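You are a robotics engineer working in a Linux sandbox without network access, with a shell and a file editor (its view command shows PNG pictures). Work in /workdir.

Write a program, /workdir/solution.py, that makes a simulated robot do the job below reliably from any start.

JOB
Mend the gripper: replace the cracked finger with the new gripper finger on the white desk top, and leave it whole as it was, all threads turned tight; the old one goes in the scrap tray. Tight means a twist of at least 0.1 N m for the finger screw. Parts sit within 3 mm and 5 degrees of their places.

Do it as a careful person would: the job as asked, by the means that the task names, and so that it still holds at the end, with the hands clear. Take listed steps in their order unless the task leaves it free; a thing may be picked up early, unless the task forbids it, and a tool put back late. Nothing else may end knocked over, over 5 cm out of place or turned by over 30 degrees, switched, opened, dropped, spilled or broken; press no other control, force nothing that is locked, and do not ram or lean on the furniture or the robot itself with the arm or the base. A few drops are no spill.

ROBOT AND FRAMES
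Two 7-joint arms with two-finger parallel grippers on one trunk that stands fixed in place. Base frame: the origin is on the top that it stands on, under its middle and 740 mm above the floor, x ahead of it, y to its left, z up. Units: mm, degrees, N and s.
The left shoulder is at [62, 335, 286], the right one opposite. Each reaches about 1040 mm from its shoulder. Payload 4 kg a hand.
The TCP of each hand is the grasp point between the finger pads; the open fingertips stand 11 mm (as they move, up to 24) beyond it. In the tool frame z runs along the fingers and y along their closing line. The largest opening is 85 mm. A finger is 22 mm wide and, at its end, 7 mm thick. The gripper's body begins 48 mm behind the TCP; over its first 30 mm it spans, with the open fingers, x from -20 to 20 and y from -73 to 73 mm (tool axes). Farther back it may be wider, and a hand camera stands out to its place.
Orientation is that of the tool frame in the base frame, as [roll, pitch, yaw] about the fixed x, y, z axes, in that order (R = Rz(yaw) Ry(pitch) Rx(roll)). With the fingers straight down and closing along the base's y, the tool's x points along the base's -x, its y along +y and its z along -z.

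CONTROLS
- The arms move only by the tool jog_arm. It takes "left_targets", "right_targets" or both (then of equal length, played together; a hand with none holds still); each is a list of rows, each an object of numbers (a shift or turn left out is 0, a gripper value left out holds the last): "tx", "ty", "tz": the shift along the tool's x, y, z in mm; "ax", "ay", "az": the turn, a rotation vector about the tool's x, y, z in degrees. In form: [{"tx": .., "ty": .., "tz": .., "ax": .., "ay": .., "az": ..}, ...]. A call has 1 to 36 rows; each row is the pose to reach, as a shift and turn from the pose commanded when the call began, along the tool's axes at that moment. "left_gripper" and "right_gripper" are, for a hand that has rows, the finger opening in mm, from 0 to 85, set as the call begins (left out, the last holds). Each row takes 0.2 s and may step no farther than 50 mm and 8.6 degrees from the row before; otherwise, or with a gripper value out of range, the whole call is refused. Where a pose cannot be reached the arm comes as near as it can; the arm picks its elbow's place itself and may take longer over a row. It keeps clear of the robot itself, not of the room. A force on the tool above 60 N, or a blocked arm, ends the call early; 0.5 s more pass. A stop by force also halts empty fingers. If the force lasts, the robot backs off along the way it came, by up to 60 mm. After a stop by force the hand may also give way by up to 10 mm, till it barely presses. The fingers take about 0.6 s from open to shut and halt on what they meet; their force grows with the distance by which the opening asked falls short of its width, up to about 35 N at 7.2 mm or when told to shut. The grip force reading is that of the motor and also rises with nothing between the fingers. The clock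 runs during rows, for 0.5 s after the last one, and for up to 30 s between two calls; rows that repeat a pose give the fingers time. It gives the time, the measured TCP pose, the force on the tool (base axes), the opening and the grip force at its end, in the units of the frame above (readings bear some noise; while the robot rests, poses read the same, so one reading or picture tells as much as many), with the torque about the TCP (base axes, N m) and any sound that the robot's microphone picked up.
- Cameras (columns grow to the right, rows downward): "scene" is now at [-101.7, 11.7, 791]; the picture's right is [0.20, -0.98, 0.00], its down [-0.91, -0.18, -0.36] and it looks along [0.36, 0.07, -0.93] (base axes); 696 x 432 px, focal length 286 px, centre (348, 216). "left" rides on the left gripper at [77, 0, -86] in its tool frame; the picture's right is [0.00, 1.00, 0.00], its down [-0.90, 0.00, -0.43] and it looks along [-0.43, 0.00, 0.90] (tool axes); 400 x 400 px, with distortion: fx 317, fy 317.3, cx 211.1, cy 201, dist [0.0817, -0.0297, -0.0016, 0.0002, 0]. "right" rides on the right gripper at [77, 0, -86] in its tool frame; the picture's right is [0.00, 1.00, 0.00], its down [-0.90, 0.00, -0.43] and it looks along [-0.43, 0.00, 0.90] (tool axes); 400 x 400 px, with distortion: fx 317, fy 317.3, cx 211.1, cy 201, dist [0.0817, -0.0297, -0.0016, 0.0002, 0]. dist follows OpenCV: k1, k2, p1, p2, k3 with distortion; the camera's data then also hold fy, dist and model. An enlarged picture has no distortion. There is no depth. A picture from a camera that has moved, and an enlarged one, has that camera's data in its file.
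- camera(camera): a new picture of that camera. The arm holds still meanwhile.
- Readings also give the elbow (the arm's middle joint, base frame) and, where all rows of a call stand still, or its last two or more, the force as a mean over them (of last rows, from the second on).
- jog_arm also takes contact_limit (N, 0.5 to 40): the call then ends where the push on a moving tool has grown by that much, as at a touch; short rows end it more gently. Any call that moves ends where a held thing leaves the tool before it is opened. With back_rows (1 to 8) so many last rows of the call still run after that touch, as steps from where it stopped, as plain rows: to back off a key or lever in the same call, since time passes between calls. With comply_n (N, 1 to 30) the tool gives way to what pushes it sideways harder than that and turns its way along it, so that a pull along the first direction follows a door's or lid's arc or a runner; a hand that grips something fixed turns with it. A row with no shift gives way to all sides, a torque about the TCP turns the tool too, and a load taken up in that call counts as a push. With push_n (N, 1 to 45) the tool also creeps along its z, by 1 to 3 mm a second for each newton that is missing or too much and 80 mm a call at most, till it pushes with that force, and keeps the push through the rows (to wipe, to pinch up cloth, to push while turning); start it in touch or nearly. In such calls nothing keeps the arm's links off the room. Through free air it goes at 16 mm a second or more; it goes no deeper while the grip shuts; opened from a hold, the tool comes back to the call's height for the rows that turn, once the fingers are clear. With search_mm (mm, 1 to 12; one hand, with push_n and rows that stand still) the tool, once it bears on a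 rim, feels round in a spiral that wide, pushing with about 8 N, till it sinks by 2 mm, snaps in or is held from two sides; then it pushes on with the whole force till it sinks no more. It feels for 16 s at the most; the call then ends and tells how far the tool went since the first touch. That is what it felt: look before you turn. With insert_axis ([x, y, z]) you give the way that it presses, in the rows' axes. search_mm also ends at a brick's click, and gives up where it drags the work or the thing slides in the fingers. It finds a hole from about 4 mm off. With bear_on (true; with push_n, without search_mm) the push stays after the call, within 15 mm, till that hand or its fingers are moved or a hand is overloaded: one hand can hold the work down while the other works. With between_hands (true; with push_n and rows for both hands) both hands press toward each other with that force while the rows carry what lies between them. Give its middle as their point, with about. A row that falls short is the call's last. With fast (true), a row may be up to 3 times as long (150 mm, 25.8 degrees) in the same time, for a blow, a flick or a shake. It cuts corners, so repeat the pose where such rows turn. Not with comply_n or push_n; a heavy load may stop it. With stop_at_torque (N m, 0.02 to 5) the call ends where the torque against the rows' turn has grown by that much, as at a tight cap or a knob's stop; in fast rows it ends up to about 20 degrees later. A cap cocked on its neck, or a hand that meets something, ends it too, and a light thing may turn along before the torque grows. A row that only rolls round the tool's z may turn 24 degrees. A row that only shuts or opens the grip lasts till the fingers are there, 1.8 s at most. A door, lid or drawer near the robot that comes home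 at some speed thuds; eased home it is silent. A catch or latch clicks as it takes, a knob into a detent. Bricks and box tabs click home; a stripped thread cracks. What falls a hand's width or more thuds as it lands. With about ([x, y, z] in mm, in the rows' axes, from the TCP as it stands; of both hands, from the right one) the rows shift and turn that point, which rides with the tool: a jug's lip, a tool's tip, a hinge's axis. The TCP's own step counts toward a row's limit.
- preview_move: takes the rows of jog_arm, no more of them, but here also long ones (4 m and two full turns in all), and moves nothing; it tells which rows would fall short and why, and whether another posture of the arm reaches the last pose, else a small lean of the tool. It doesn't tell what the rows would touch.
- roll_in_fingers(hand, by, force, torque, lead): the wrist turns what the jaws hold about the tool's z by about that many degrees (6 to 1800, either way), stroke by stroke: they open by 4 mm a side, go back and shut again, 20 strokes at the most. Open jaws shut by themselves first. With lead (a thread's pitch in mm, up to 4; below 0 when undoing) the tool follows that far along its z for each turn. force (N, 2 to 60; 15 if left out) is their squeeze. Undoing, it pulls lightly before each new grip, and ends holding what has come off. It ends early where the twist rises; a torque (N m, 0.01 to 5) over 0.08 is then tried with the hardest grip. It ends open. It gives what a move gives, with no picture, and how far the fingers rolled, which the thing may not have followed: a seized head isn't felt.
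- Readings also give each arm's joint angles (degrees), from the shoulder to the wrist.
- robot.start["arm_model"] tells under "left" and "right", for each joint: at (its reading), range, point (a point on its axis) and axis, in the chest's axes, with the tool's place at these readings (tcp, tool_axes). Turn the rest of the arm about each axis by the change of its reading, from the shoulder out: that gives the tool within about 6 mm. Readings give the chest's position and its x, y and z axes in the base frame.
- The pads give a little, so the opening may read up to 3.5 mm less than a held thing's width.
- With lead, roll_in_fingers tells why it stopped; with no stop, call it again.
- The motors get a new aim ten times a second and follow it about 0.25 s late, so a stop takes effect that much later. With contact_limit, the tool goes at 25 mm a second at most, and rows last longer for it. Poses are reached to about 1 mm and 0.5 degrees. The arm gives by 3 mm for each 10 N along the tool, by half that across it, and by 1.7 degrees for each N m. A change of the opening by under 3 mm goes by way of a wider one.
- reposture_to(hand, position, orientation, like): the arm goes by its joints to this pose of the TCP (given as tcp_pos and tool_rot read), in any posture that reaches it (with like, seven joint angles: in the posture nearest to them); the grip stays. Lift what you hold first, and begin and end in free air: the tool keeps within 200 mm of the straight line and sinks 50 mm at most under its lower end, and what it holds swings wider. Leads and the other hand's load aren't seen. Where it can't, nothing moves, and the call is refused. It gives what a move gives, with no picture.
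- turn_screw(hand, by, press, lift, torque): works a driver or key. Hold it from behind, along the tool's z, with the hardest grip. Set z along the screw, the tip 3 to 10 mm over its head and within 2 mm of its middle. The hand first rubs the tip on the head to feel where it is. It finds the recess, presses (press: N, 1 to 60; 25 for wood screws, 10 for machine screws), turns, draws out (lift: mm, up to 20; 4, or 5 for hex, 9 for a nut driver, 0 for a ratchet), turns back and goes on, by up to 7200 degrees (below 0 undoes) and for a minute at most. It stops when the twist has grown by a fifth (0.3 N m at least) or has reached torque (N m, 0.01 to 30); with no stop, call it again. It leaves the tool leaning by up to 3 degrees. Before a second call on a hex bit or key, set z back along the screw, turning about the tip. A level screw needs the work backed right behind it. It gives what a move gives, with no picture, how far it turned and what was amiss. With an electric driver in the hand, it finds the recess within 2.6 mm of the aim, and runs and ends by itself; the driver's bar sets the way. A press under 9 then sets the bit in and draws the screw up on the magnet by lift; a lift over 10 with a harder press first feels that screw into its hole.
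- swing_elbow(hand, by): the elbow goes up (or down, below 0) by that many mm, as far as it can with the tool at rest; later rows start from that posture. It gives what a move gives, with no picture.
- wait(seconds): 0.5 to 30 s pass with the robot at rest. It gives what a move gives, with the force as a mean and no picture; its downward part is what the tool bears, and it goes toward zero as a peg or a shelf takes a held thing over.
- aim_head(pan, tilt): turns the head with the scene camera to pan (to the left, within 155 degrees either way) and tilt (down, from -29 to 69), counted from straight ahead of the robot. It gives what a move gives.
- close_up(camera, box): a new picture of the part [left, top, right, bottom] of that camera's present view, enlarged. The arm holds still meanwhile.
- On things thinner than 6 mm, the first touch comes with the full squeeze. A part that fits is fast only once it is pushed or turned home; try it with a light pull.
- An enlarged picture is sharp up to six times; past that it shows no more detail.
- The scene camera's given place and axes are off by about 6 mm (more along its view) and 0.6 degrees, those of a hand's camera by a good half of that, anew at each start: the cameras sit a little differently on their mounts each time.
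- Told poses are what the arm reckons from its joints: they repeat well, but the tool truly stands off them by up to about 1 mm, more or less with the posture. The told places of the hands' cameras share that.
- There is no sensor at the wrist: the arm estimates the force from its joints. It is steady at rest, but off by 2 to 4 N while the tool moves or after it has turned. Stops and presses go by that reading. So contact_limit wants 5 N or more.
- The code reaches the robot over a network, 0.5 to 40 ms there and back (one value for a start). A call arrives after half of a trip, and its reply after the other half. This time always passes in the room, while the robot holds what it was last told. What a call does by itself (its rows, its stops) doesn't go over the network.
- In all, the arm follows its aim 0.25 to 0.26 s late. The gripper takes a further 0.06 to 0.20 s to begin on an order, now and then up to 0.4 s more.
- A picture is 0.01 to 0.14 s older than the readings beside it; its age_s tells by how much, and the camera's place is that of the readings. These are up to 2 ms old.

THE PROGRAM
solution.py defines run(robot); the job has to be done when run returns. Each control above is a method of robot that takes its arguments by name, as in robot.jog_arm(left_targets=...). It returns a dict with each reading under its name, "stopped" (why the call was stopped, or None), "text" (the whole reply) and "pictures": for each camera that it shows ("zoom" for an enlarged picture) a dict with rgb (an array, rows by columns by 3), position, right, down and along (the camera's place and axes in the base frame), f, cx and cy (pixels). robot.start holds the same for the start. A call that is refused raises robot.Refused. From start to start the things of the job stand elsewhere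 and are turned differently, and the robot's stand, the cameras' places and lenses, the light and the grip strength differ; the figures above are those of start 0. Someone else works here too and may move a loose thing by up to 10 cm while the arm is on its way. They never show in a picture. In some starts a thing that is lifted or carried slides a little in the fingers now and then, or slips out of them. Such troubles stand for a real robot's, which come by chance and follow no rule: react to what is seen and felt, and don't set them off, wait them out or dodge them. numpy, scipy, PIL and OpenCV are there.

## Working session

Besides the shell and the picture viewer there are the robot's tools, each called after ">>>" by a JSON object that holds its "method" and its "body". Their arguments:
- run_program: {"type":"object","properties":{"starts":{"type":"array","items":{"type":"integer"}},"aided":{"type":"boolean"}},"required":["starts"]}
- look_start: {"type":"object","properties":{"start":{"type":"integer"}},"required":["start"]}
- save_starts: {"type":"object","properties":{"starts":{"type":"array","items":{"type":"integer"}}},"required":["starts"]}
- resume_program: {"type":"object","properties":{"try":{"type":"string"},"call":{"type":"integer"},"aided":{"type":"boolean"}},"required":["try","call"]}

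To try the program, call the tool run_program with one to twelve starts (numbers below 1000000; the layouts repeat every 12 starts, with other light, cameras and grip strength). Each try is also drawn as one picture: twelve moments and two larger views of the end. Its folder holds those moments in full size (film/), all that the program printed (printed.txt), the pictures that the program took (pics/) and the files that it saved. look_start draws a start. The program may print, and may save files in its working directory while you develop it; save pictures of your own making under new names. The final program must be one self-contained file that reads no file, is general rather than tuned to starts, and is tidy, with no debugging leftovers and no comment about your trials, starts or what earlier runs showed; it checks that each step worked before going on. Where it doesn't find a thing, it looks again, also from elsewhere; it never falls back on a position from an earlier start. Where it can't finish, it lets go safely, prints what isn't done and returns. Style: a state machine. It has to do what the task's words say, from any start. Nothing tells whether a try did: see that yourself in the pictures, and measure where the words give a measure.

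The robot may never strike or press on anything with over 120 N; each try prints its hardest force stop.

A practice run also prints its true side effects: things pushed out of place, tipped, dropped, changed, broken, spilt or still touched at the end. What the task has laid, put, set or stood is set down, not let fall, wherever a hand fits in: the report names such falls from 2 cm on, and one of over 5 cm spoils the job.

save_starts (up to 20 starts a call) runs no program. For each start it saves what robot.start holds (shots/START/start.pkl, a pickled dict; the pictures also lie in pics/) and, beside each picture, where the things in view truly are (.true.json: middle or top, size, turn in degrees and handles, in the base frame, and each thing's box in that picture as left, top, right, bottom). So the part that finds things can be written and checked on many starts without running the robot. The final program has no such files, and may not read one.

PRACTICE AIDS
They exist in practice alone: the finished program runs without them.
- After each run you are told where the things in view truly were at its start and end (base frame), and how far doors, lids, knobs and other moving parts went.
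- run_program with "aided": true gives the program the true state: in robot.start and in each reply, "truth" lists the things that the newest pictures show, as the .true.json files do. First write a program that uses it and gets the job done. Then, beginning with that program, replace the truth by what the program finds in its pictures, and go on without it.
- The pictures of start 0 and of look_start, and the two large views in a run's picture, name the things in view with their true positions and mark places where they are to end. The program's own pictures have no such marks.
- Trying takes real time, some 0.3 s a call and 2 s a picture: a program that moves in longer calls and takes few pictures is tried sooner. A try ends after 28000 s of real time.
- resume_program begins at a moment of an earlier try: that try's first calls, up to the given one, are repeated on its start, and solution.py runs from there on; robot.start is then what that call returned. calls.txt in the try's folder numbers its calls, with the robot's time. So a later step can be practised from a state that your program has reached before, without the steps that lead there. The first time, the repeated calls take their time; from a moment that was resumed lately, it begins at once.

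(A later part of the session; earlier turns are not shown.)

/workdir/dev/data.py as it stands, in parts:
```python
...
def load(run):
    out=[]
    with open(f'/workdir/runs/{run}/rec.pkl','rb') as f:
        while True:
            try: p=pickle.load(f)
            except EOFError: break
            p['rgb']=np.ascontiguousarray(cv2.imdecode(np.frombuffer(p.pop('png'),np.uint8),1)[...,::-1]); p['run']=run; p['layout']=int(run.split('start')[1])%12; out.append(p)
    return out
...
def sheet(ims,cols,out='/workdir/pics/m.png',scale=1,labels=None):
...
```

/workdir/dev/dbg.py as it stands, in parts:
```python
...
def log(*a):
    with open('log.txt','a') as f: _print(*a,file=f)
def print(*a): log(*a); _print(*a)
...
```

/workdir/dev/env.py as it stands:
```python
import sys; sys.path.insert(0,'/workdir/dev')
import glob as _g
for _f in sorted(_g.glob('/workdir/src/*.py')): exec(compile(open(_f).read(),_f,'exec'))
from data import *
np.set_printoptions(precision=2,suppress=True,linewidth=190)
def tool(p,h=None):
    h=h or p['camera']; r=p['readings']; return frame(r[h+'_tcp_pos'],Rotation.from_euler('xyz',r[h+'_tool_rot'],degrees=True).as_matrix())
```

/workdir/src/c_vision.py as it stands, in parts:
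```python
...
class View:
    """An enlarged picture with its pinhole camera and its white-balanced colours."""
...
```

View /workdir/runs/037_start37/film.png

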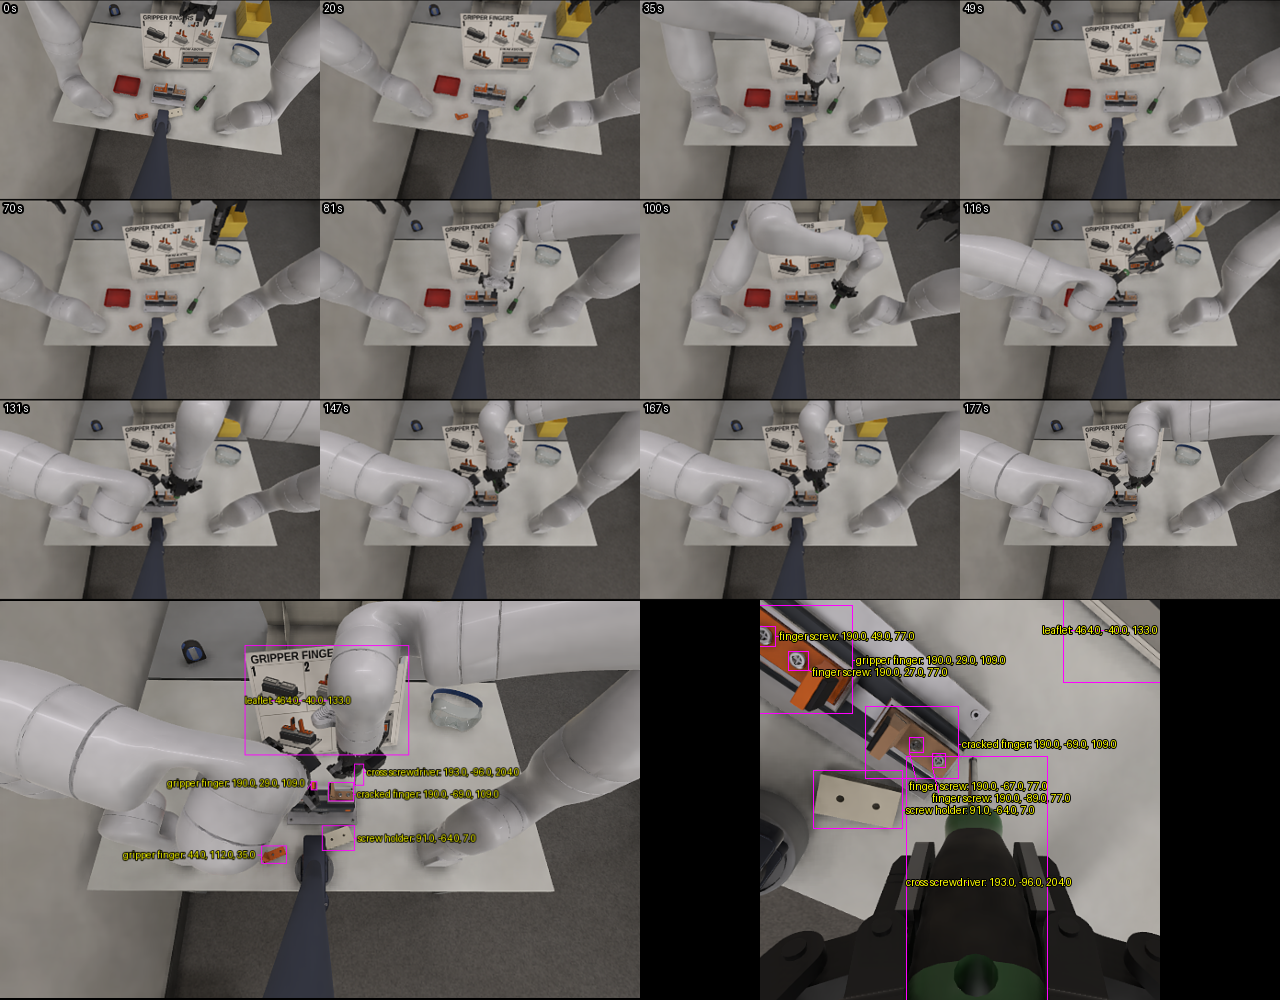

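```bash
cd /workdir && python3 - <<'EOF'
exec(open('/workdir/dev/env.py').read())
ims=[];lab=[]
for r in ('037_start37','037_start43','037_start47'):
    P=[p for p in load(r) if p['tag']=='undo_screws']
    for p in P[:5]:
        ims.append(p['rgb']); lab.append('%s n%d f%.0f'%(r[-2:],p['n'],p['f']))
        T=tool(p); t=[t for t in p['truth'] if 'driver' in t['name']]
        print(r,p['n'],t[0] if t else None)
sheet(ims,5,scale=0.8,labels=lab)
EOF
```

```text
037_start37 62 {'name': 'cross screwdriver', 'centre': [76.0, -78.0, 267.0], 'size': [204.0, 34.0, 31.0], 'yaw': 171.0, 'tilt': 87, 'foot_top_z': [164.0, 370.0], 'handles': [[80.0, -79.0, 323.0]]}
037_start37 64 {'name': 'cross screwdriver', 'centre': [116.0, -78.0, 266.0], 'size': [204.0, 34.0, 31.0], 'yaw': 171.0, 'tilt': 86, 'foot_top_z': [163.0, 369.0], 'handles': [[120.0, -79.0, 323.0]]}
037_start37 66 {'name': 'cross screwdriver', 'centre': [115.0, -148.0, 267.0], 'size': [204.0, 34.0, 31.0], 'yaw': 170.0, 'tilt': 87, 'foot_top_z': [164.0, 370.0], 'handles': [[119.0, -149.0, 323.0]]}
037_start37 68 {'name': 'cross screwdriver', 'centre': [186.0, -148.0, 267.0], 'size': [204.0, 34.0, 31.0], 'yaw': 171.0, 'tilt': 86, 'foot_top_z': [164.0, 370.0], 'handles': [[190.0, -149.0, 323.0]]}
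037_start37 80 {'name': 'cross screwdriver', 'centre': [187.0, -98.0, 211.0], 'size': [204.0, 34.0, 31.0], 'yaw': -105.0, 'tilt': 90, 'foot_top_z': [107.0, 314.0], 'handles': [[190.0, -89.0, 266.0]]}
037_start43 85 {'name': 'cross screwdriver', 'centre': [28.0, -130.0, 266.0], 'size': [204.0, 34.0, 31.0], 'yaw': -164.0, 'tilt': 87, 'foot_top_z': [163.0, 369.0], 'handles': [[32.0, -129.0, 322.0]]}
037_start43 87 {'name': 'cross screwdriver', 'centre': [68.0, -199.0, 266.0], 'size': [204.0, 34.0, 31.0], 'yaw': -168.0, 'tilt': 87, 'foot_top_z': [163.0, 369.0], 'handles': [[72.0, -199.0, 322.0]]}
037_start43 89 {'name': 'cross screwdriver', 'centre': [68.0, -129.0, 266.0], 'size': [204.0, 34.0, 31.0], 'yaw': -170.0, 'tilt': 87, 'foot_top_z': [163.0, 369.0], 'handles': [[72.0, -128.0, 323.0]]}
037_start43 91 {'name': 'cross screwdriver', 'centre': [138.0, -199.0, 266.0], 'size': [204.0, 34.0, 31.0], 'yaw': -169.0, 'tilt': 87, 'foot_top_z': [163.0, 369.0], 'handles': [[142.0, -199.0, 322.0]]}
037_start43 93 {'name': 'cross screwdriver', 'centre': [209.0, -199.0, 266.0], 'size': [204.0, 34.0, 31.0], 'yaw': -168.0, 'tilt': 87, 'foot_top_z': [163.0, 369.0], 'handles': [[212.0, -199.0, 322.0]]}
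037_start47 62 {'name': 'cross screwdriver', 'centre': [-3.0, 79.0, 266.0], 'size': [204.0, 34.0, 31.0], 'yaw': 175.0, 'tilt': 87, 'foot_top_z': [164.0, 369.0], 'handles': [[0.0, 78.0, 323.0]]}
037_start47 64 {'name': 'cross screwdriver', 'centre': [36.0, 149.0, 267.0], 'size': [204.0, 34.0, 31.0], 'yaw': 176.0, 'tilt': 87, 'foot_top_z': [164.0, 369.0], 'handles': [[40.0, 148.0, 323.0]]}
037_start47 66 {'name': 'cross screwdriver', 'centre': [36.0, 78.0, 267.0], 'size': [204.0, 34.0, 31.0], 'yaw': 173.0, 'tilt': 87, 'foot_top_z': [164.0, 369.0], 'handles': [[40.0, 78.0, 323.0]]}
037_start47 68 {'name': 'cross screwdriver', 'centre': [107.0, 149.0, 266.0], 'size': [204.0, 34.0, 31.0], 'yaw': 175.0, 'tilt': 87, 'foot_top_z': [164.0, 369.0], 'handles': [[110.0, 148.0, 323.0]]}
037_start47 70 {'name': 'cross screwdriver', 'centre': [177.0, 149.0, 267.0], 'size': [204.0, 34.0, 31.0], 'yaw': 175.0, 'tilt': 87, 'foot_top_z': [164.0, 370.0], 'handles': [[181.0, 148.0, 323.0]]}
```

View /workdir/pics/m.png

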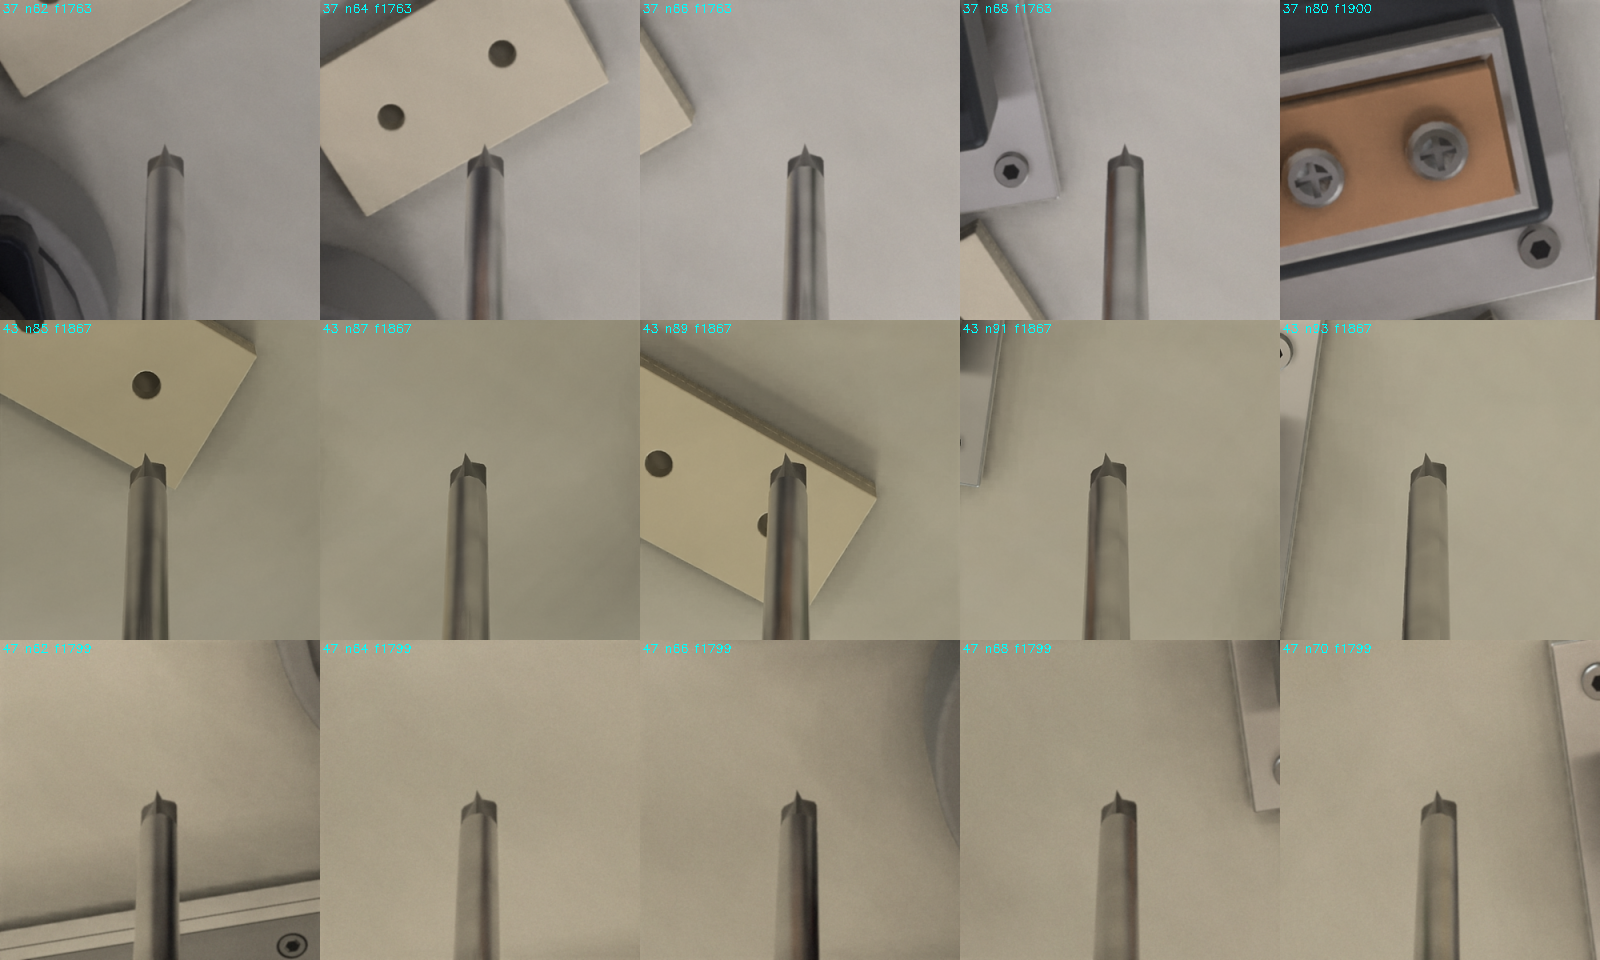

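```bash
cd /workdir && python3 - <<'EOF'
exec(open('/workdir/dev/env.py').read())
ims=[];lab=[];row2=[]
for r in ('037_start37','037_start43','037_start47'):
    P=[p for p in load(r) if p['tag']=='undo_screws'][:4]
    V=[View(p,np.eye(4)) for p in P]
    L=np.max([v.light for v in V[:3]],0)
    ims.append(cv2.resize(P[2]['rgb'][160:260,150:250],None,fx=5,fy=5,interpolation=cv2.INTER_CUBIC))
    row2.append(cv2.resize(np.uint8(np.clip(L*230,0,255))[160:260,150:250],None,fx=5,fy=5,interpolation=cv2.INTER_CUBIC))
    print(P[0]['f'],250/P[0]['f'])
sheet(ims+row2,3)
EOF
```

```text
1763.2 0.14178765880217786
1866.9 0.13391183244951524
1798.6 0.13899699766485044
```

View /workdir/pics/m.png

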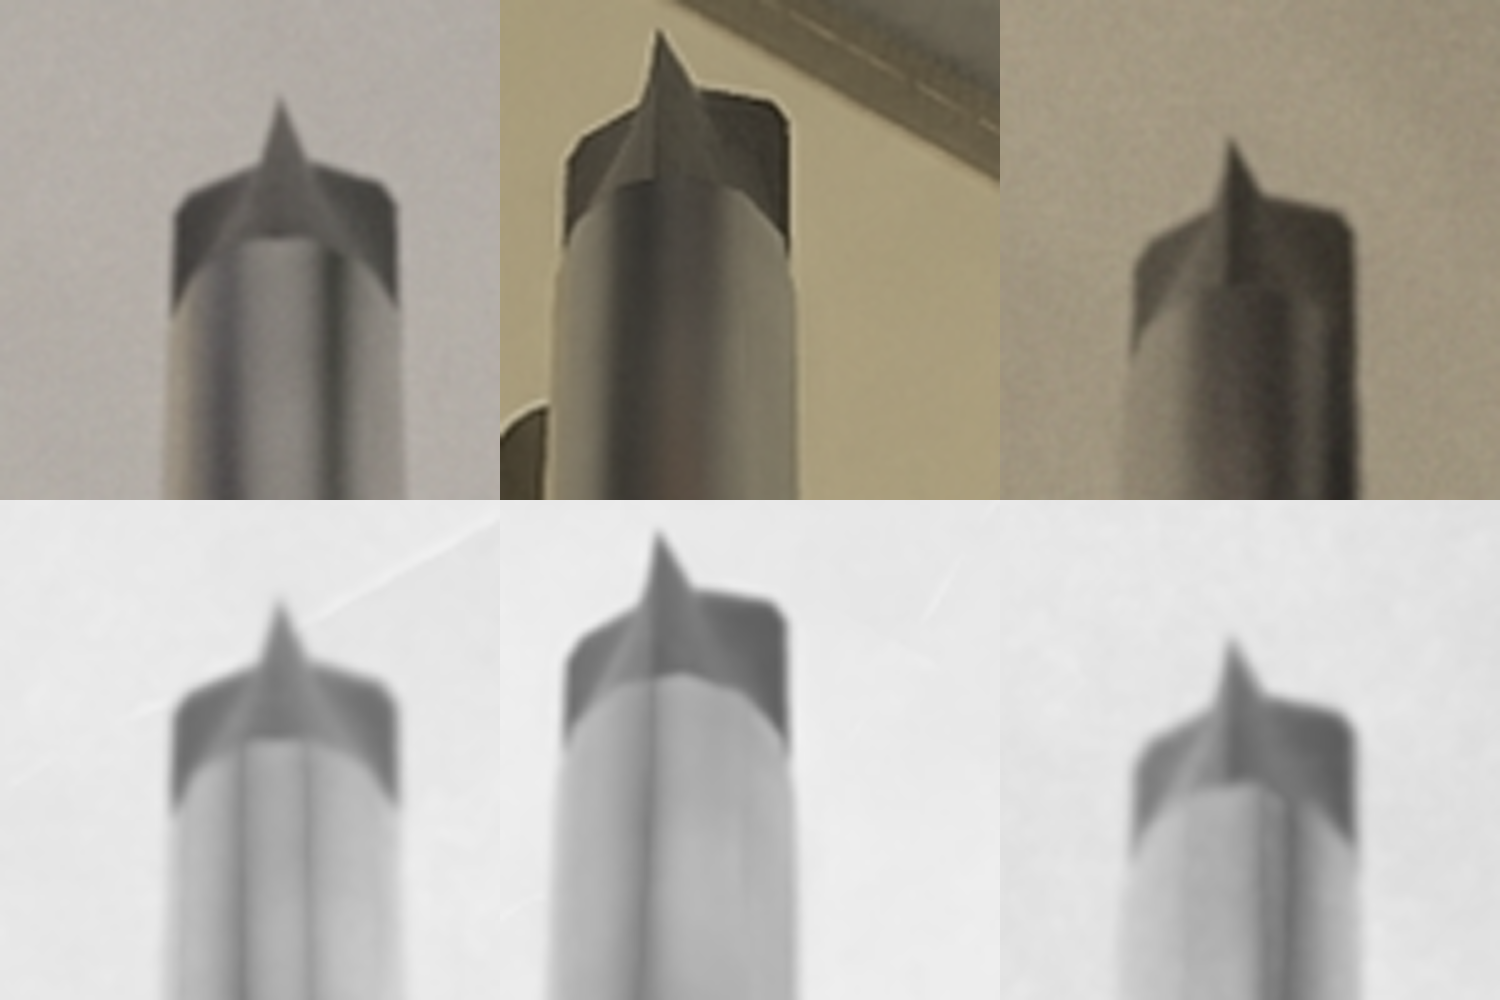

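```bash
cd /workdir && sed -n '/fetch_driver call/,$p' runs/037_start39/log.txt | cut -c1-250 | head -34; echo; sed -n '/survey call/,/undo_screws call 80/p' runs/037_start43/log.txt | cut -c1-250 | grep -v "close_up" | head -80
```

```text
== fetch_driver call 40 t 80 cpu 4
  41 repos t 86.4 r [183.8, -472.6, 150.2] [-179.9, 34.1, -21.6] F [-4.6, -2.2, -4.4] op 85.3 0.0 q [-36, 25, 0, 121, 9, 67, 9] like [-36, 25, 0, 121, 9, 67, 9]  
  42 jog_a t 87.5 r [183.7, -472.6, 150.1] [-179.9, 34.1, -21.6] F [-4.5, -2.3, -4.4] op 45.9 0.1 q [-36, 25, 0, 121, 9, 67, 9]   
  43 close_up right t None
CAND screwdriver []
  44 repos t 89.9 r [285.6, -459.6, 429.9] [180.0, -0.1, -30.0] F [-4.4, -3.4, -3.3] op 46.2 0.0 q [-31, -7, -1, 91, 0, 96, 0] like [-30, -7, 0, 90, 0, 97, 0]  
  45 close_up scene t None
  46 close_up scene t None
  47 close_up scene t None
  48 close_up scene t None
  49 close_up scene t None
CAND screwdriver []
  50 close_up left t None
CAND screwdriver []
  51 close_up right t None
CAND screwdriver []
CAND screwdriver []
  52 repos t 93.0 r [98.7, -490.0, 359.9] [179.9, 0.1, -44.8] F [-3.9, -1.7, -3.1] op 45.9 0.0 q [-73, -21, 2, 113, 1, 88, 30] like [-76, -21, 0, 113, 0, 88, 31]  
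  53 close_up right t None
CAND screwdriver [(0.89, '[  12.6 -405.5   17.7] yaw -23.9 tilt 3'), (0.82, '[ 100.9 -444.7   17.7] yaw 156.1 tilt 3')]
  54 repos t 96.1 r [179.2, -479.3, 149.2] [-179.8, 34.0, -23.8] F [-5.5, -2.9, -3.9] op 45.9 0.0 q [-39, 25, 0, 121, 9, 67, 9] like [-38, 25, 0, 121, 9, 67, 9]  
  55 jog_a t 96.8 r [178.9, -479.1, 149.6] [-179.8, 33.9, -23.9] F [-5.6, -2.8, -3.6] op 45.9 0.0 q [-39, 25, 0, 121, 9, 67, 9]   
  56 close_up right t None
CAND screwdriver []
  57 repos t 99.1 r [284.8, -460.1, 430.2] [-179.9, -0.2, -30.0] F [-4.6, -2.7, -3.6] op 45.9 0.0 q [-33, -7, -2, 91, 0, 96, 1] like [-30, -7, 0, 90, 0, 97, 0]  
  58 close_up scene t None
  59 close_up scene t None
  60 close_up scene t None
  61 close_up scene t None
  62 close_up scene t None
CAND screwdriver []
  63 close_up left t None
CAND screwdriver []
  64 close_up right t None

== survey call 4 t 19 cpu 1
  5 aim_head  t 19.9
CAND seat [(0.33, '[565.8 325.   74. ] yaw -153.7 tilt 0'), (0.29, '[-69.1  73.1  74. ] yaw 135.0 tilt 0')]
CAND seat [(0.35, '[219.6 146.8  74. ] yaw 23.4 tilt 0')]
CAND seat [(0.88, '[ 134.5 -120.8   74. ] yaw -92.3 tilt 0')]
CAND tray []
CAND tray [(0.97, '[202.  188.4   0. ] yaw 80.1 tilt 0')]
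CAND new finger [(0.7, '[727.5 405.8   0. ] yaw 25.9 tilt 0'), (0.64, '[8.7 8.7 0. ] yaw -36.4 tilt 0')]
CAND new finger [(0.8, '[107.7  88.2  32. ] yaw 14.9 tilt 90')]
CAND new finger []
CAND new finger [(0.7, '[727.5 405.8   0. ] yaw 25.9 tilt 0'), (0.64, '[8.7 8.7 0. ] yaw -36.4 tilt 0')]
  16 repos t 25.4 r [134.4, -120.8, 360.1] [179.8, 0.1, 0.0] F [1.5, -2.6, 0.3] op 85.1 0.1 q [72, -12, 1, 107, 0, 85, -70] like [70, -13, 0, 107, 0, 85, -70]  
CAND new finger [(0.95, '[78.1 76.4  0. ] yaw 0.7 tilt 0')]
CAND screwdriver []
CAND screwdriver []
CAND screwdriver [(0.96, '[ -16.4 -227.9   17.7] yaw 4.6 tilt 3'), (0.81, '[  79.1 -220.1   17.7] yaw -175.4 tilt 3')]
== calibrate call 19 t 25 cpu 2
  20 repos t 30.1 r [299.8, -329.9, 430.0] [180.0, 0.0, 0.0] F [1.5, -2.3, -0.6] op 85.1 0.1 q [2, -10, 2, 93, 0, 97, 0] like [0, -10, 0, 93, 0, 97, 0]  
  21 repos t 35.3 l [133.8, -129.8, 243.8] [180.0, 0.0, 7.4] F [-7.7, 0.6, 2.1] op 85.1 0.0 q [80, 24, -1, 87, 1, 68, -89] like [81, 24, 0, 87, 0, 68, -88]  
  23 repos t 36.6 l [134.8, -128.5, 204.4] [-179.9, 0.0, 8.9] F [-6.8, 1.3, 2.3] op 85.1 0.1 q [80, 26, -1, 92, 0, 62, -90] like [81, 27, 0, 92, 0, 62, -88]  
  25 repos t 40.1 l [134.7, -128.6, 250.4] [179.9, -0.2, -41.0] F [-6.2, 1.2, 2.3] op 85.1 0.1 q [79, 24, -2, 87, 1, 69, -40] like [81, 24, 0, 87, 0, 69, -38]  
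  27 repos t 43.5 l [134.9, -128.7, 173.8] [-179.9, 0.1, -91.0] F [-4.7, -1.4, 2.9] op 85.1 0.0 q [79, 29, -2, 94, 1, 57, 9] like [81, 29, 0, 94, 0, 57, 12]  
  29 repos t 47.0 l [135.2, -128.9, 250.1] [-179.7, 0.0, -140.8] F [-1.3, -0.3, 0.4] op 85.1 0.0 q [79, 24, -2, 87, 1, 69, 59] like [81, 24, 0, 87, 0, 69, 62]  
  31 repos t 50.4 l [134.9, -128.3, 203.6] [179.9, 0.2, 168.8] F [0.1, -2.0, -0.9] op 85.1 0.1 q [79, 27, -3, 92, 2, 62, 109] like [81, 27, 0, 92, 0, 62, 112]  
CAL left [ 140.6 -119.2   74. ] yaw -89.9 tilt 0 [-0.51 -4.79 -3.75  0.05  0.21  0.11]
  33 repos t 56.8 l [377.1, 290.9, 430.0] [179.9, -0.2, -7.2] F [-7.0, 0.4, 1.9] op 85.1 0.0 q [15, 0, 8, 84, 0, 96, 1] like [7, 1, 0, 83, 0, 96, 0]  
  34 repos t 60.5 r [140.2, -128.3, 244.0] [180.0, -0.3, 9.9] F [0.8, -1.4, 1.0] op 85.1 0.2 q [66, -8, -2, 126, 0, 62, -58] like [68, -8, 0, 126, 0, 62, -58]  
  36 repos t 61.9 r [136.0, -127.9, 204.4] [179.8, -0.1, 8.5] F [-0.4, -1.2, 0.8] op 85.1 0.0 q [66, -4, -3, 132, 0, 53, -60] like [68, -4, 0, 132, 0, 52, -58]  
  38 repos t 65.3 r [136.8, -128.2, 250.2] [-179.9, 0.0, -41.7] F [-0.4, -1.4, 0.0] op 85.1 0.1 q [63, -9, -5, 126, -1, 63, -109] like [68, -9, 0, 125, 0, 63, -108]  
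  40 repos t 70.5 r [136.6, -128.1, 173.6] [180.0, 0.2, -91.5] F [0.3, -0.7, 0.0] op 85.1 0.0 q [-32, -18, -81, 135, -23, 51, -125] like [-27, -16, -80, 136, -21, 49, -128]  
  42 repos t 84.7 r [135.7, -128.5, 250.0] [-179.9, 0.0, -141.7] F [-1.1, 0.5, 1.4] op 85.1 0.1 q [107, -12, 31, 127, 7, 64, 139] like [110, -11, 35, 125, 7, 64, 141]  
  44 repos t 87.6 r [136.8, -128.1, 204.1] [-179.7, -0.2, 168.4] F [0.7, 0.3, 1.6] op 85.1 0.0 q [68, -4, 0, 132, 0, 53, 100] like [68, -4, 0, 132, 0, 52, 102]  
CAL right [ 139.8 -119.4   74. ] yaw -89.9 tilt 0 [ 1.17 -2.09 -7.96  0.03  0.05 -0.05]
== undo_screws call 45 t 88 cpu 5
== fetch_driver call 45 t 88 cpu 5
  46 repos t 94.0 r [299.9, -329.7, 430.5] [-179.9, -0.3, -0.1] F [0.4, -2.5, -0.3] op 85.1 0.1 q [2, -10, 2, 93, 0, 97, 0] like [0, -10, 0, 93, 0, 97, 0]  
  47 repos t 98.6 l [103.8, -178.5, 251.2] [165.9, 11.8, 2.3] F [-4.6, 0.6, 2.5] op 85.1 0.1 q [75, 22, -2, 93, -16, 54, -72] like [77, 22, 0, 93, -17, 54, -72]  
  48 repos t 99.9 l [104.4, -177.5, 171.0] [165.9, 11.9, 2.3] F [-4.8, 0.4, 3.0] op 85.1 0.2 q [76, 28, -1, 100, -21, 42, -66] like [77, 27, 0, 101, -21, 42, -66]  
  49 jog_a t 101.0 l [104.4, -177.7, 171.9] [165.9, 11.9, 2.3] F [-4.9, 0.0, 3.5] op 46.5 0.2 q [76, 28, -1, 100, -21, 42, -66]   
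CAND screwdriver []
  51 repos t 105.2 l [377.0, 291.7, 430.1] [179.7, 0.0, -7.1] F [-6.8, -0.5, 3.3] op 46.5 0.0 q [14, 1, 8, 83, 0, 96, 1] like [7, 1, 0, 83, 0, 96, 0]  
CAND screwdriver []
CAND screwdriver []
CAND screwdriver []
CAND screwdriver []
  59 repos t 112.2 r [-16.6, -227.6, 359.7] [-179.9, 0.1, 0.2] F [0.9, -1.7, 0.4] op 85.1 0.1 q [105, -27, -10, 115, -4, 92, -113] like [111, -27, -7, 115, -3, 92, -117]  
CAND screwdriver [(1.0, '[ -11.5 -229.9   17.7] yaw 4.1 tilt 3'), (0.81, '[  86.1 -222.9   17.7] yaw -175.9 tilt 3')]
  61 repos t 119.0 r [299.9, -329.9, 430.4] [179.9, -0.1, 0.0] F [1.1, -2.2, 0.4] op 85.1 0.2 q [1, -10, 1, 93, 0, 97, 0] like [0, -10, 0, 93, 0, 97, 0]  
  62 repos t 124.5 l [74.6, -183.4, 175.2] [166.1, 0.1, 5.0] F [-4.5, -0.2, 3.8] op 46.5 0.0 q [88, 26, 0, 100, 2, 40, -95] like [89, 26, 0, 100, 1, 39, -95]  
  63 jog_a t 125.2 l [74.7, -183.3, 175.1] [166.1, 0.1, 5.0] F [-4.3, 0.6, 3.4] op 46.5 0.3 q [88, 26, 0, 100, 2, 40, -95]   
CAND screwdriver [(1.0, '[ -12.4 -229.3   17.7] yaw 4.8 tilt 3'), (0.81, '[  80.3 -221.6   17.7] yaw -175.2 tilt 3')]
  65 jog_a t 126.2 l [75.3, -200.2, 102.5] [166.1, 0.1, 5.5] F [-5.6, 0.7, 2.2] op 46.5 0.0 q [89, 35, 0, 102, 2, 30, -95]   
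CAND screwdriver []
  67 jog_a t 127.7 l [76.4, -210.1, 64.1] [166.0, 0.1, 5.5] F [-4.9, 1.3, 2.4] op 46.5 0.2 q [89, 40, 0, 102, 1, 25, -95]   
  68 jog_a t 131.3 l [76.7, -217.9, 29.2] [166.0, 0.1, 5.5] F [-0.5, 1.3, 1.0] op 46.5 0.0 q [89, 44, 1, 101, 1, 21, -95]   
PRESS short -0.33
  69 jog_a t 132.4 l [77.1, -218.0, 30.3] [166.0, 0.1, 5.5] F [1.2, -1.3, 2.6] op 26.5 31.2 q [89, 44, 1, 101, 1, 21, -95]   
  70 jog_a t 133.9 l [76.6, -217.3, 119.7] [166.0, 0.1, 5.5] F [-2.0, -1.7, -1.4] op 26.5 30.9 q [89, 35, 1, 97, 1, 34, -94]   
MEET 3.9793707335299784 0.4846038448566617 [179.77  26.82 262.63] [-0.45  0.78 -0.42]
  71 repos t 142.0 l [203.6, 26.7, 464.0] [-165.5, -5.6, -117.2] F [2.8, -1.1, -1.7] op 26.5 30.7 q [68, -7, -2, 86, 5, 86, 48] like [70, -7, 0, 86, 6, 86, 47]  
  72 repos t 147.2 l [180.2, 26.1, 262.7] [166.2, 22.1, 120.8] F [7.5, -4.3, -3.2] op 26.5 30.4 q [88, -3, -2, 125, 30, 50, 129] like [90, -3, 0, 125, 30, 51, 128]  
  73 jog_a t 148.3 r [299.8, -329.8, 429.9] [179.9, -0.1, 0.0] F [-0.4, -3.4, -0.6] op 56.4 0.0 q [1, -10, 1, 93, 0, 97, 0]   
  74 repos t 151.7 r [246.3, -80.5, 303.0] [180.0, 65.2, -60.1] F [1.1, -2.6, 0.1] op 55.9 0.1 q [2, 19, 1, 124, -53, 86, -32] like [1, 19, 0, 124, -53, 86, -32]  
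  75 jog_a t 152.4 r [232.5, -56.7, 290.1] [-179.9, 65.3, -59.9] F [2.3, -3.2, 0.5] op 55.9 0.1 q [5, 20, 0, 127, -56, 82, -30]   
  76 jog_a t 156.3 r [209.6, -17.3, 269.2] [-179.9, 65.2, -59.9] F [-0.6, 1.4, 1.6] op 55.9 0.0 q [10, 22, -4, 131, -64, 74, -28]   
PRESS short -0.18
  77 jog_a t 159.4 r [203.9, -6.2, 262.3] [-179.8, 65.2, -59.9] F [0.0, -1.2, -0.8] op 55.9 0.0 q [12, 22, -5, 132, -66, 72, -27]  STOP stopped in row 13 (right hand): the force on the tool changed by as much as was asked; the commanded pose now  
  78 jog_a t 161.0 r [203.9, -6.0, 263.2] [-179.6, 65.1, -59.8] F [-0.5, 0.3, -1.5] op 33.1 30.0 q [12, 22, -5, 132, -66, 72, -27]   
  79 jog_a t 161.9 l [179.3, 28.4, 261.1] [166.4, 21.8, 121.0] F [5.4, -3.7, -1.1] op 46.5 0.0 q [87, -3, -2, 125, 30, 50, 129]   
  80 jog_a t 162.8 l [152.2, 42.1, 324.1] [166.5, 21.8, 120.9] F [8.0, -3.2, -3.3] op 46.5 0.1 q [89, -9, -6, 117, 25, 65, 132]   
== undo_screws call 80 t 163 cpu 7
```

```bash
cd /workdir && python3 - <<'EOF'
exec(open('/workdir/dev/env.py').read())
ims=[];lab=[]
for r,ns in (('037_start39',(43,51,53,56)),('037_start43',(6,13,17,19,50,64,66))):
    for p in load(r):
        if p['n'] in ns: ims.append(cv2.resize(p['rgb'],(400,400)) if p['camera']=='scene' else p['rgb']); lab.append('%s n%d %s'%(r[-2:],p['n'],p['camera']))
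sheet(ims,4,scale=1,labels=lab)
EOF
```

```text
(no output)
```

View /workdir/pics/m.png

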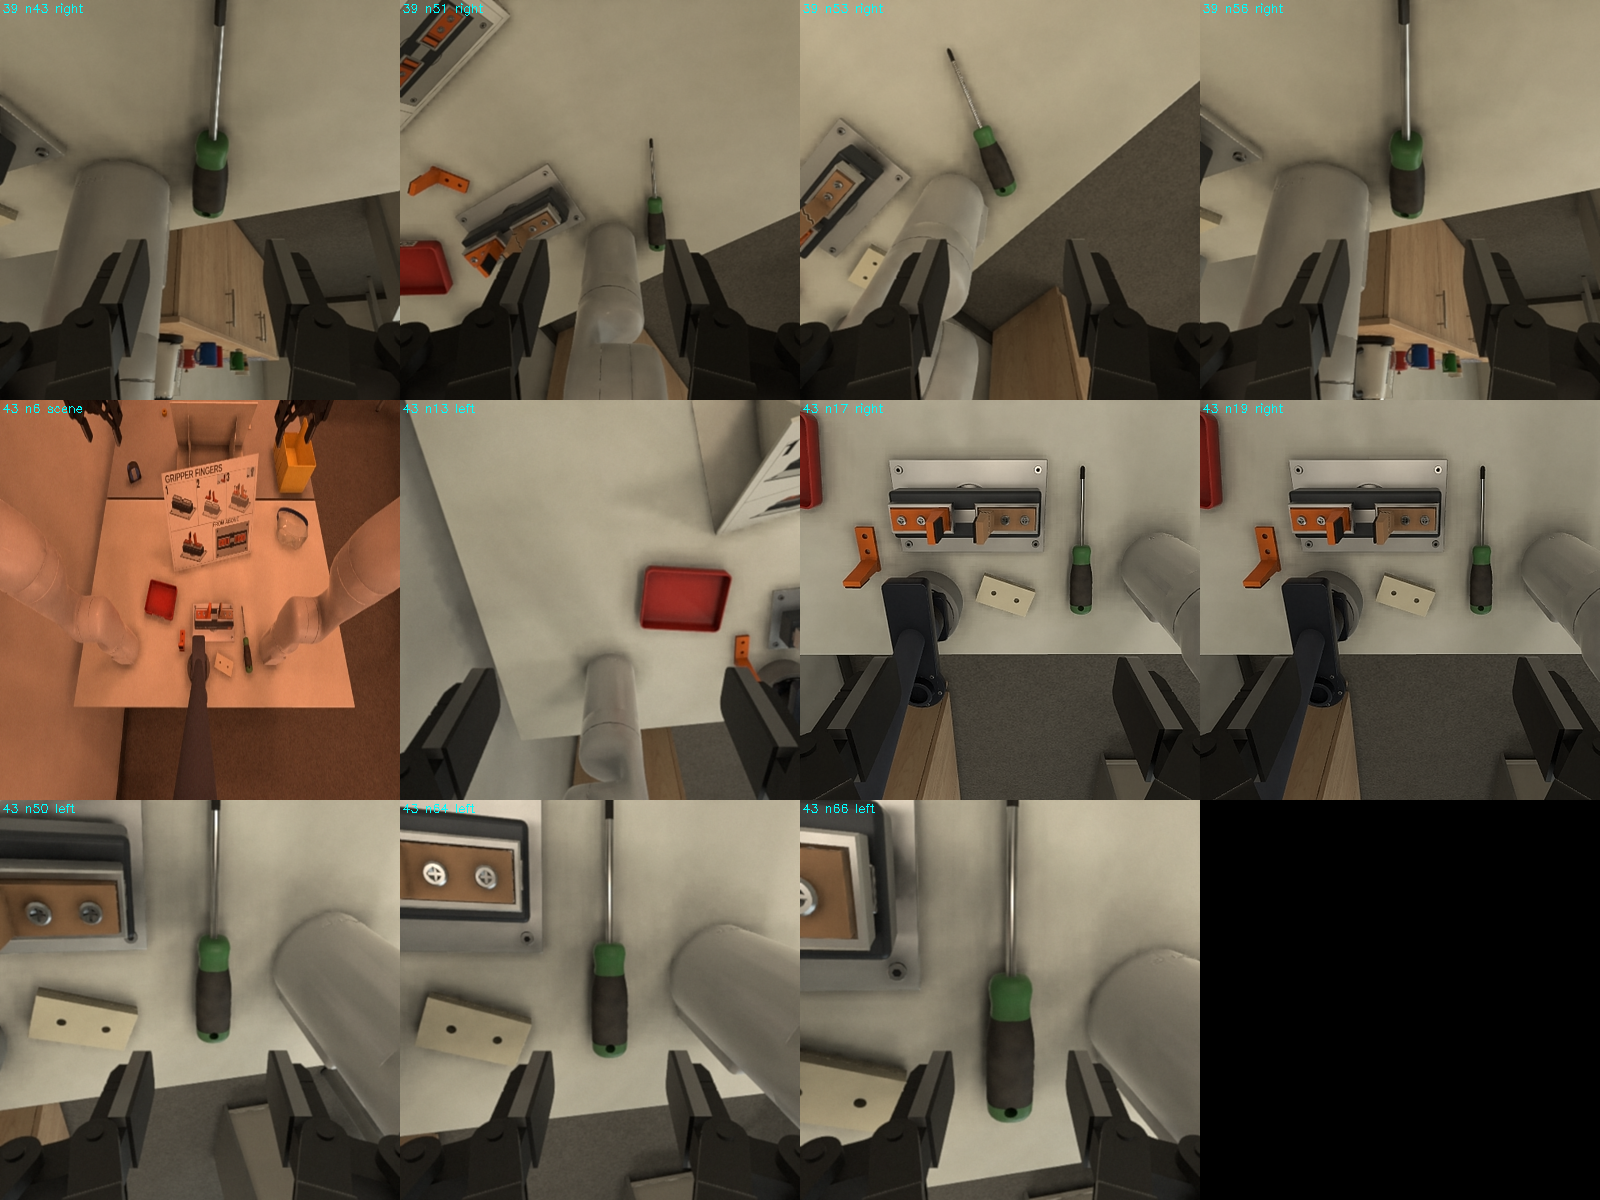

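```bash
cd /workdir && python3 - <<'EOF'
exec(open('/workdir/dev/env.py').read())
for r in ('035_start29','037_start43','036_start31'):
  P=load(r)
  for cam in ('scene','left','right'):
    out=[]
    for p in P:
        if p['camera']!=cam: continue
        x=cv2.GaussianBlur(p['rgb'].astype(np.float32),(0,0),1)+4
        w=np.median(x[x[...,1]>=np.percentile(x[...,1],70)],0)
        out.append('%s%d(%.2f %.2f %d)'%(p['tag'][:2],p['f']//300,np.log(w[0]/w[1]),np.log(w[1]/w[2]),w[1]))
    print(r,cam,' '.join(out[:20]))
EOF
```

```text
035_start29 scene sc1(0.04 0.10 136) sc1(0.04 0.10 136) sc3(0.05 0.10 142) sc3(0.04 0.10 139) sc3(0.04 0.10 152) sc3(0.04 0.10 144)
035_start29 left tr1(0.01 0.10 154) tr1(0.01 0.10 159) tr3(0.98 0.12 52) mo5(0.00 0.08 141) mo1(0.01 0.09 155) mo6(0.01 0.08 116) mo5(0.04 0.08 103) mo6(0.01 0.07 125) mo5(0.00 0.08 130)
035_start29 right dr1(0.06 0.11 155) dr1(0.06 0.11 154) dr3(0.06 0.11 147) ho1(0.06 0.11 143) ho1(0.06 0.12 149) ho2(0.09 0.18 150) mo5(0.06 0.10 148) mo1(0.07 0.10 153) mo6(0.08 0.09 124) mo5(0.08 0.09 121) mo6(0.07 0.09 123) mo5(0.06 0.09 117) ne1(0.07 0.11 142) ne2(0.07 0.12 132) he1(0.07 0.12 136) he2(0.07 0.12 140) he1(0.07 0.12 129) he2(0.07 0.12 139) he1(0.07 0.12 139) he2(0.07 0.12 155)
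037_start43 scene su0(0.47 0.39 129) su3(0.47 0.38 138) su3(0.47 0.38 141) su3(0.47 0.39 130) su3(0.47 0.40 131) fe0(0.47 0.39 127) fe3(0.47 0.39 136) fe3(0.47 0.38 141) fe3(0.47 0.39 130) fe3(0.48 0.39 131)
037_start43 left su1(0.06 0.16 175) su1(0.06 0.16 169) su1(0.06 0.16 184) su1(0.06 0.16 163) ca2(0.06 0.17 164) ca4(0.04 0.12 141) ca5(0.05 0.12 122) ca4(0.04 0.12 115) ca5(0.07 0.12 133) ca4(0.06 0.14 148) fe1(0.05 0.16 170) fe1(0.06 0.16 178) fe1(0.04 0.15 167) fe1(0.05 0.15 169)
037_start43 right su1(0.04 0.13 161) su1(0.04 0.13 164) su1(0.05 0.15 159) su1(0.05 0.15 148) ca2(0.06 0.15 166) ca4(0.05 0.15 134) ca5(0.05 0.12 114) ca4(0.04 0.11 126) ca5(0.07 0.12 119) ca4(0.04 0.15 144) fe1(0.04 0.13 167) fe1(0.04 0.15 139) un6(0.05 0.16 148) un6(0.04 0.15 151) un6(0.07 0.22 159) un6(0.05 0.14 161) un6(0.04 0.14 168) un6(0.05 0.11 143) un6(0.05 0.14 167)
036_start31 scene sc0(0.04 0.10 159) sc0(0.05 0.10 159) sc2(0.05 0.11 160) sc2(0.04 0.10 168) sc2(0.04 0.11 177) sc2(0.04 0.11 173)
036_start31 left tr1(-0.00 0.09 204) tr1(-0.00 0.09 196) tr3(0.89 0.12 68) mo5(0.00 0.09 160) mo1(-0.00 0.09 194) mo6(0.02 0.08 145) mo5(0.04 0.08 127) mo6(0.01 0.08 148) mo5(-0.00 0.08 170) ne1(-0.00 0.09 184) ne2(0.00 0.10 160) he1(0.00 0.10 173) he2(0.00 0.10 165)
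036_start31 right dr1(0.04 0.11 180) ho1(0.04 0.10 189) ho1(0.05 0.10 162) ho2(0.06 0.12 176) mo5(0.04 0.08 170) mo1(0.04 0.10 178) mo6(0.05 0.08 150) mo5(0.05 0.08 152) mo6(0.04 0.07 176) mo5(0.04 0.09 154)
```

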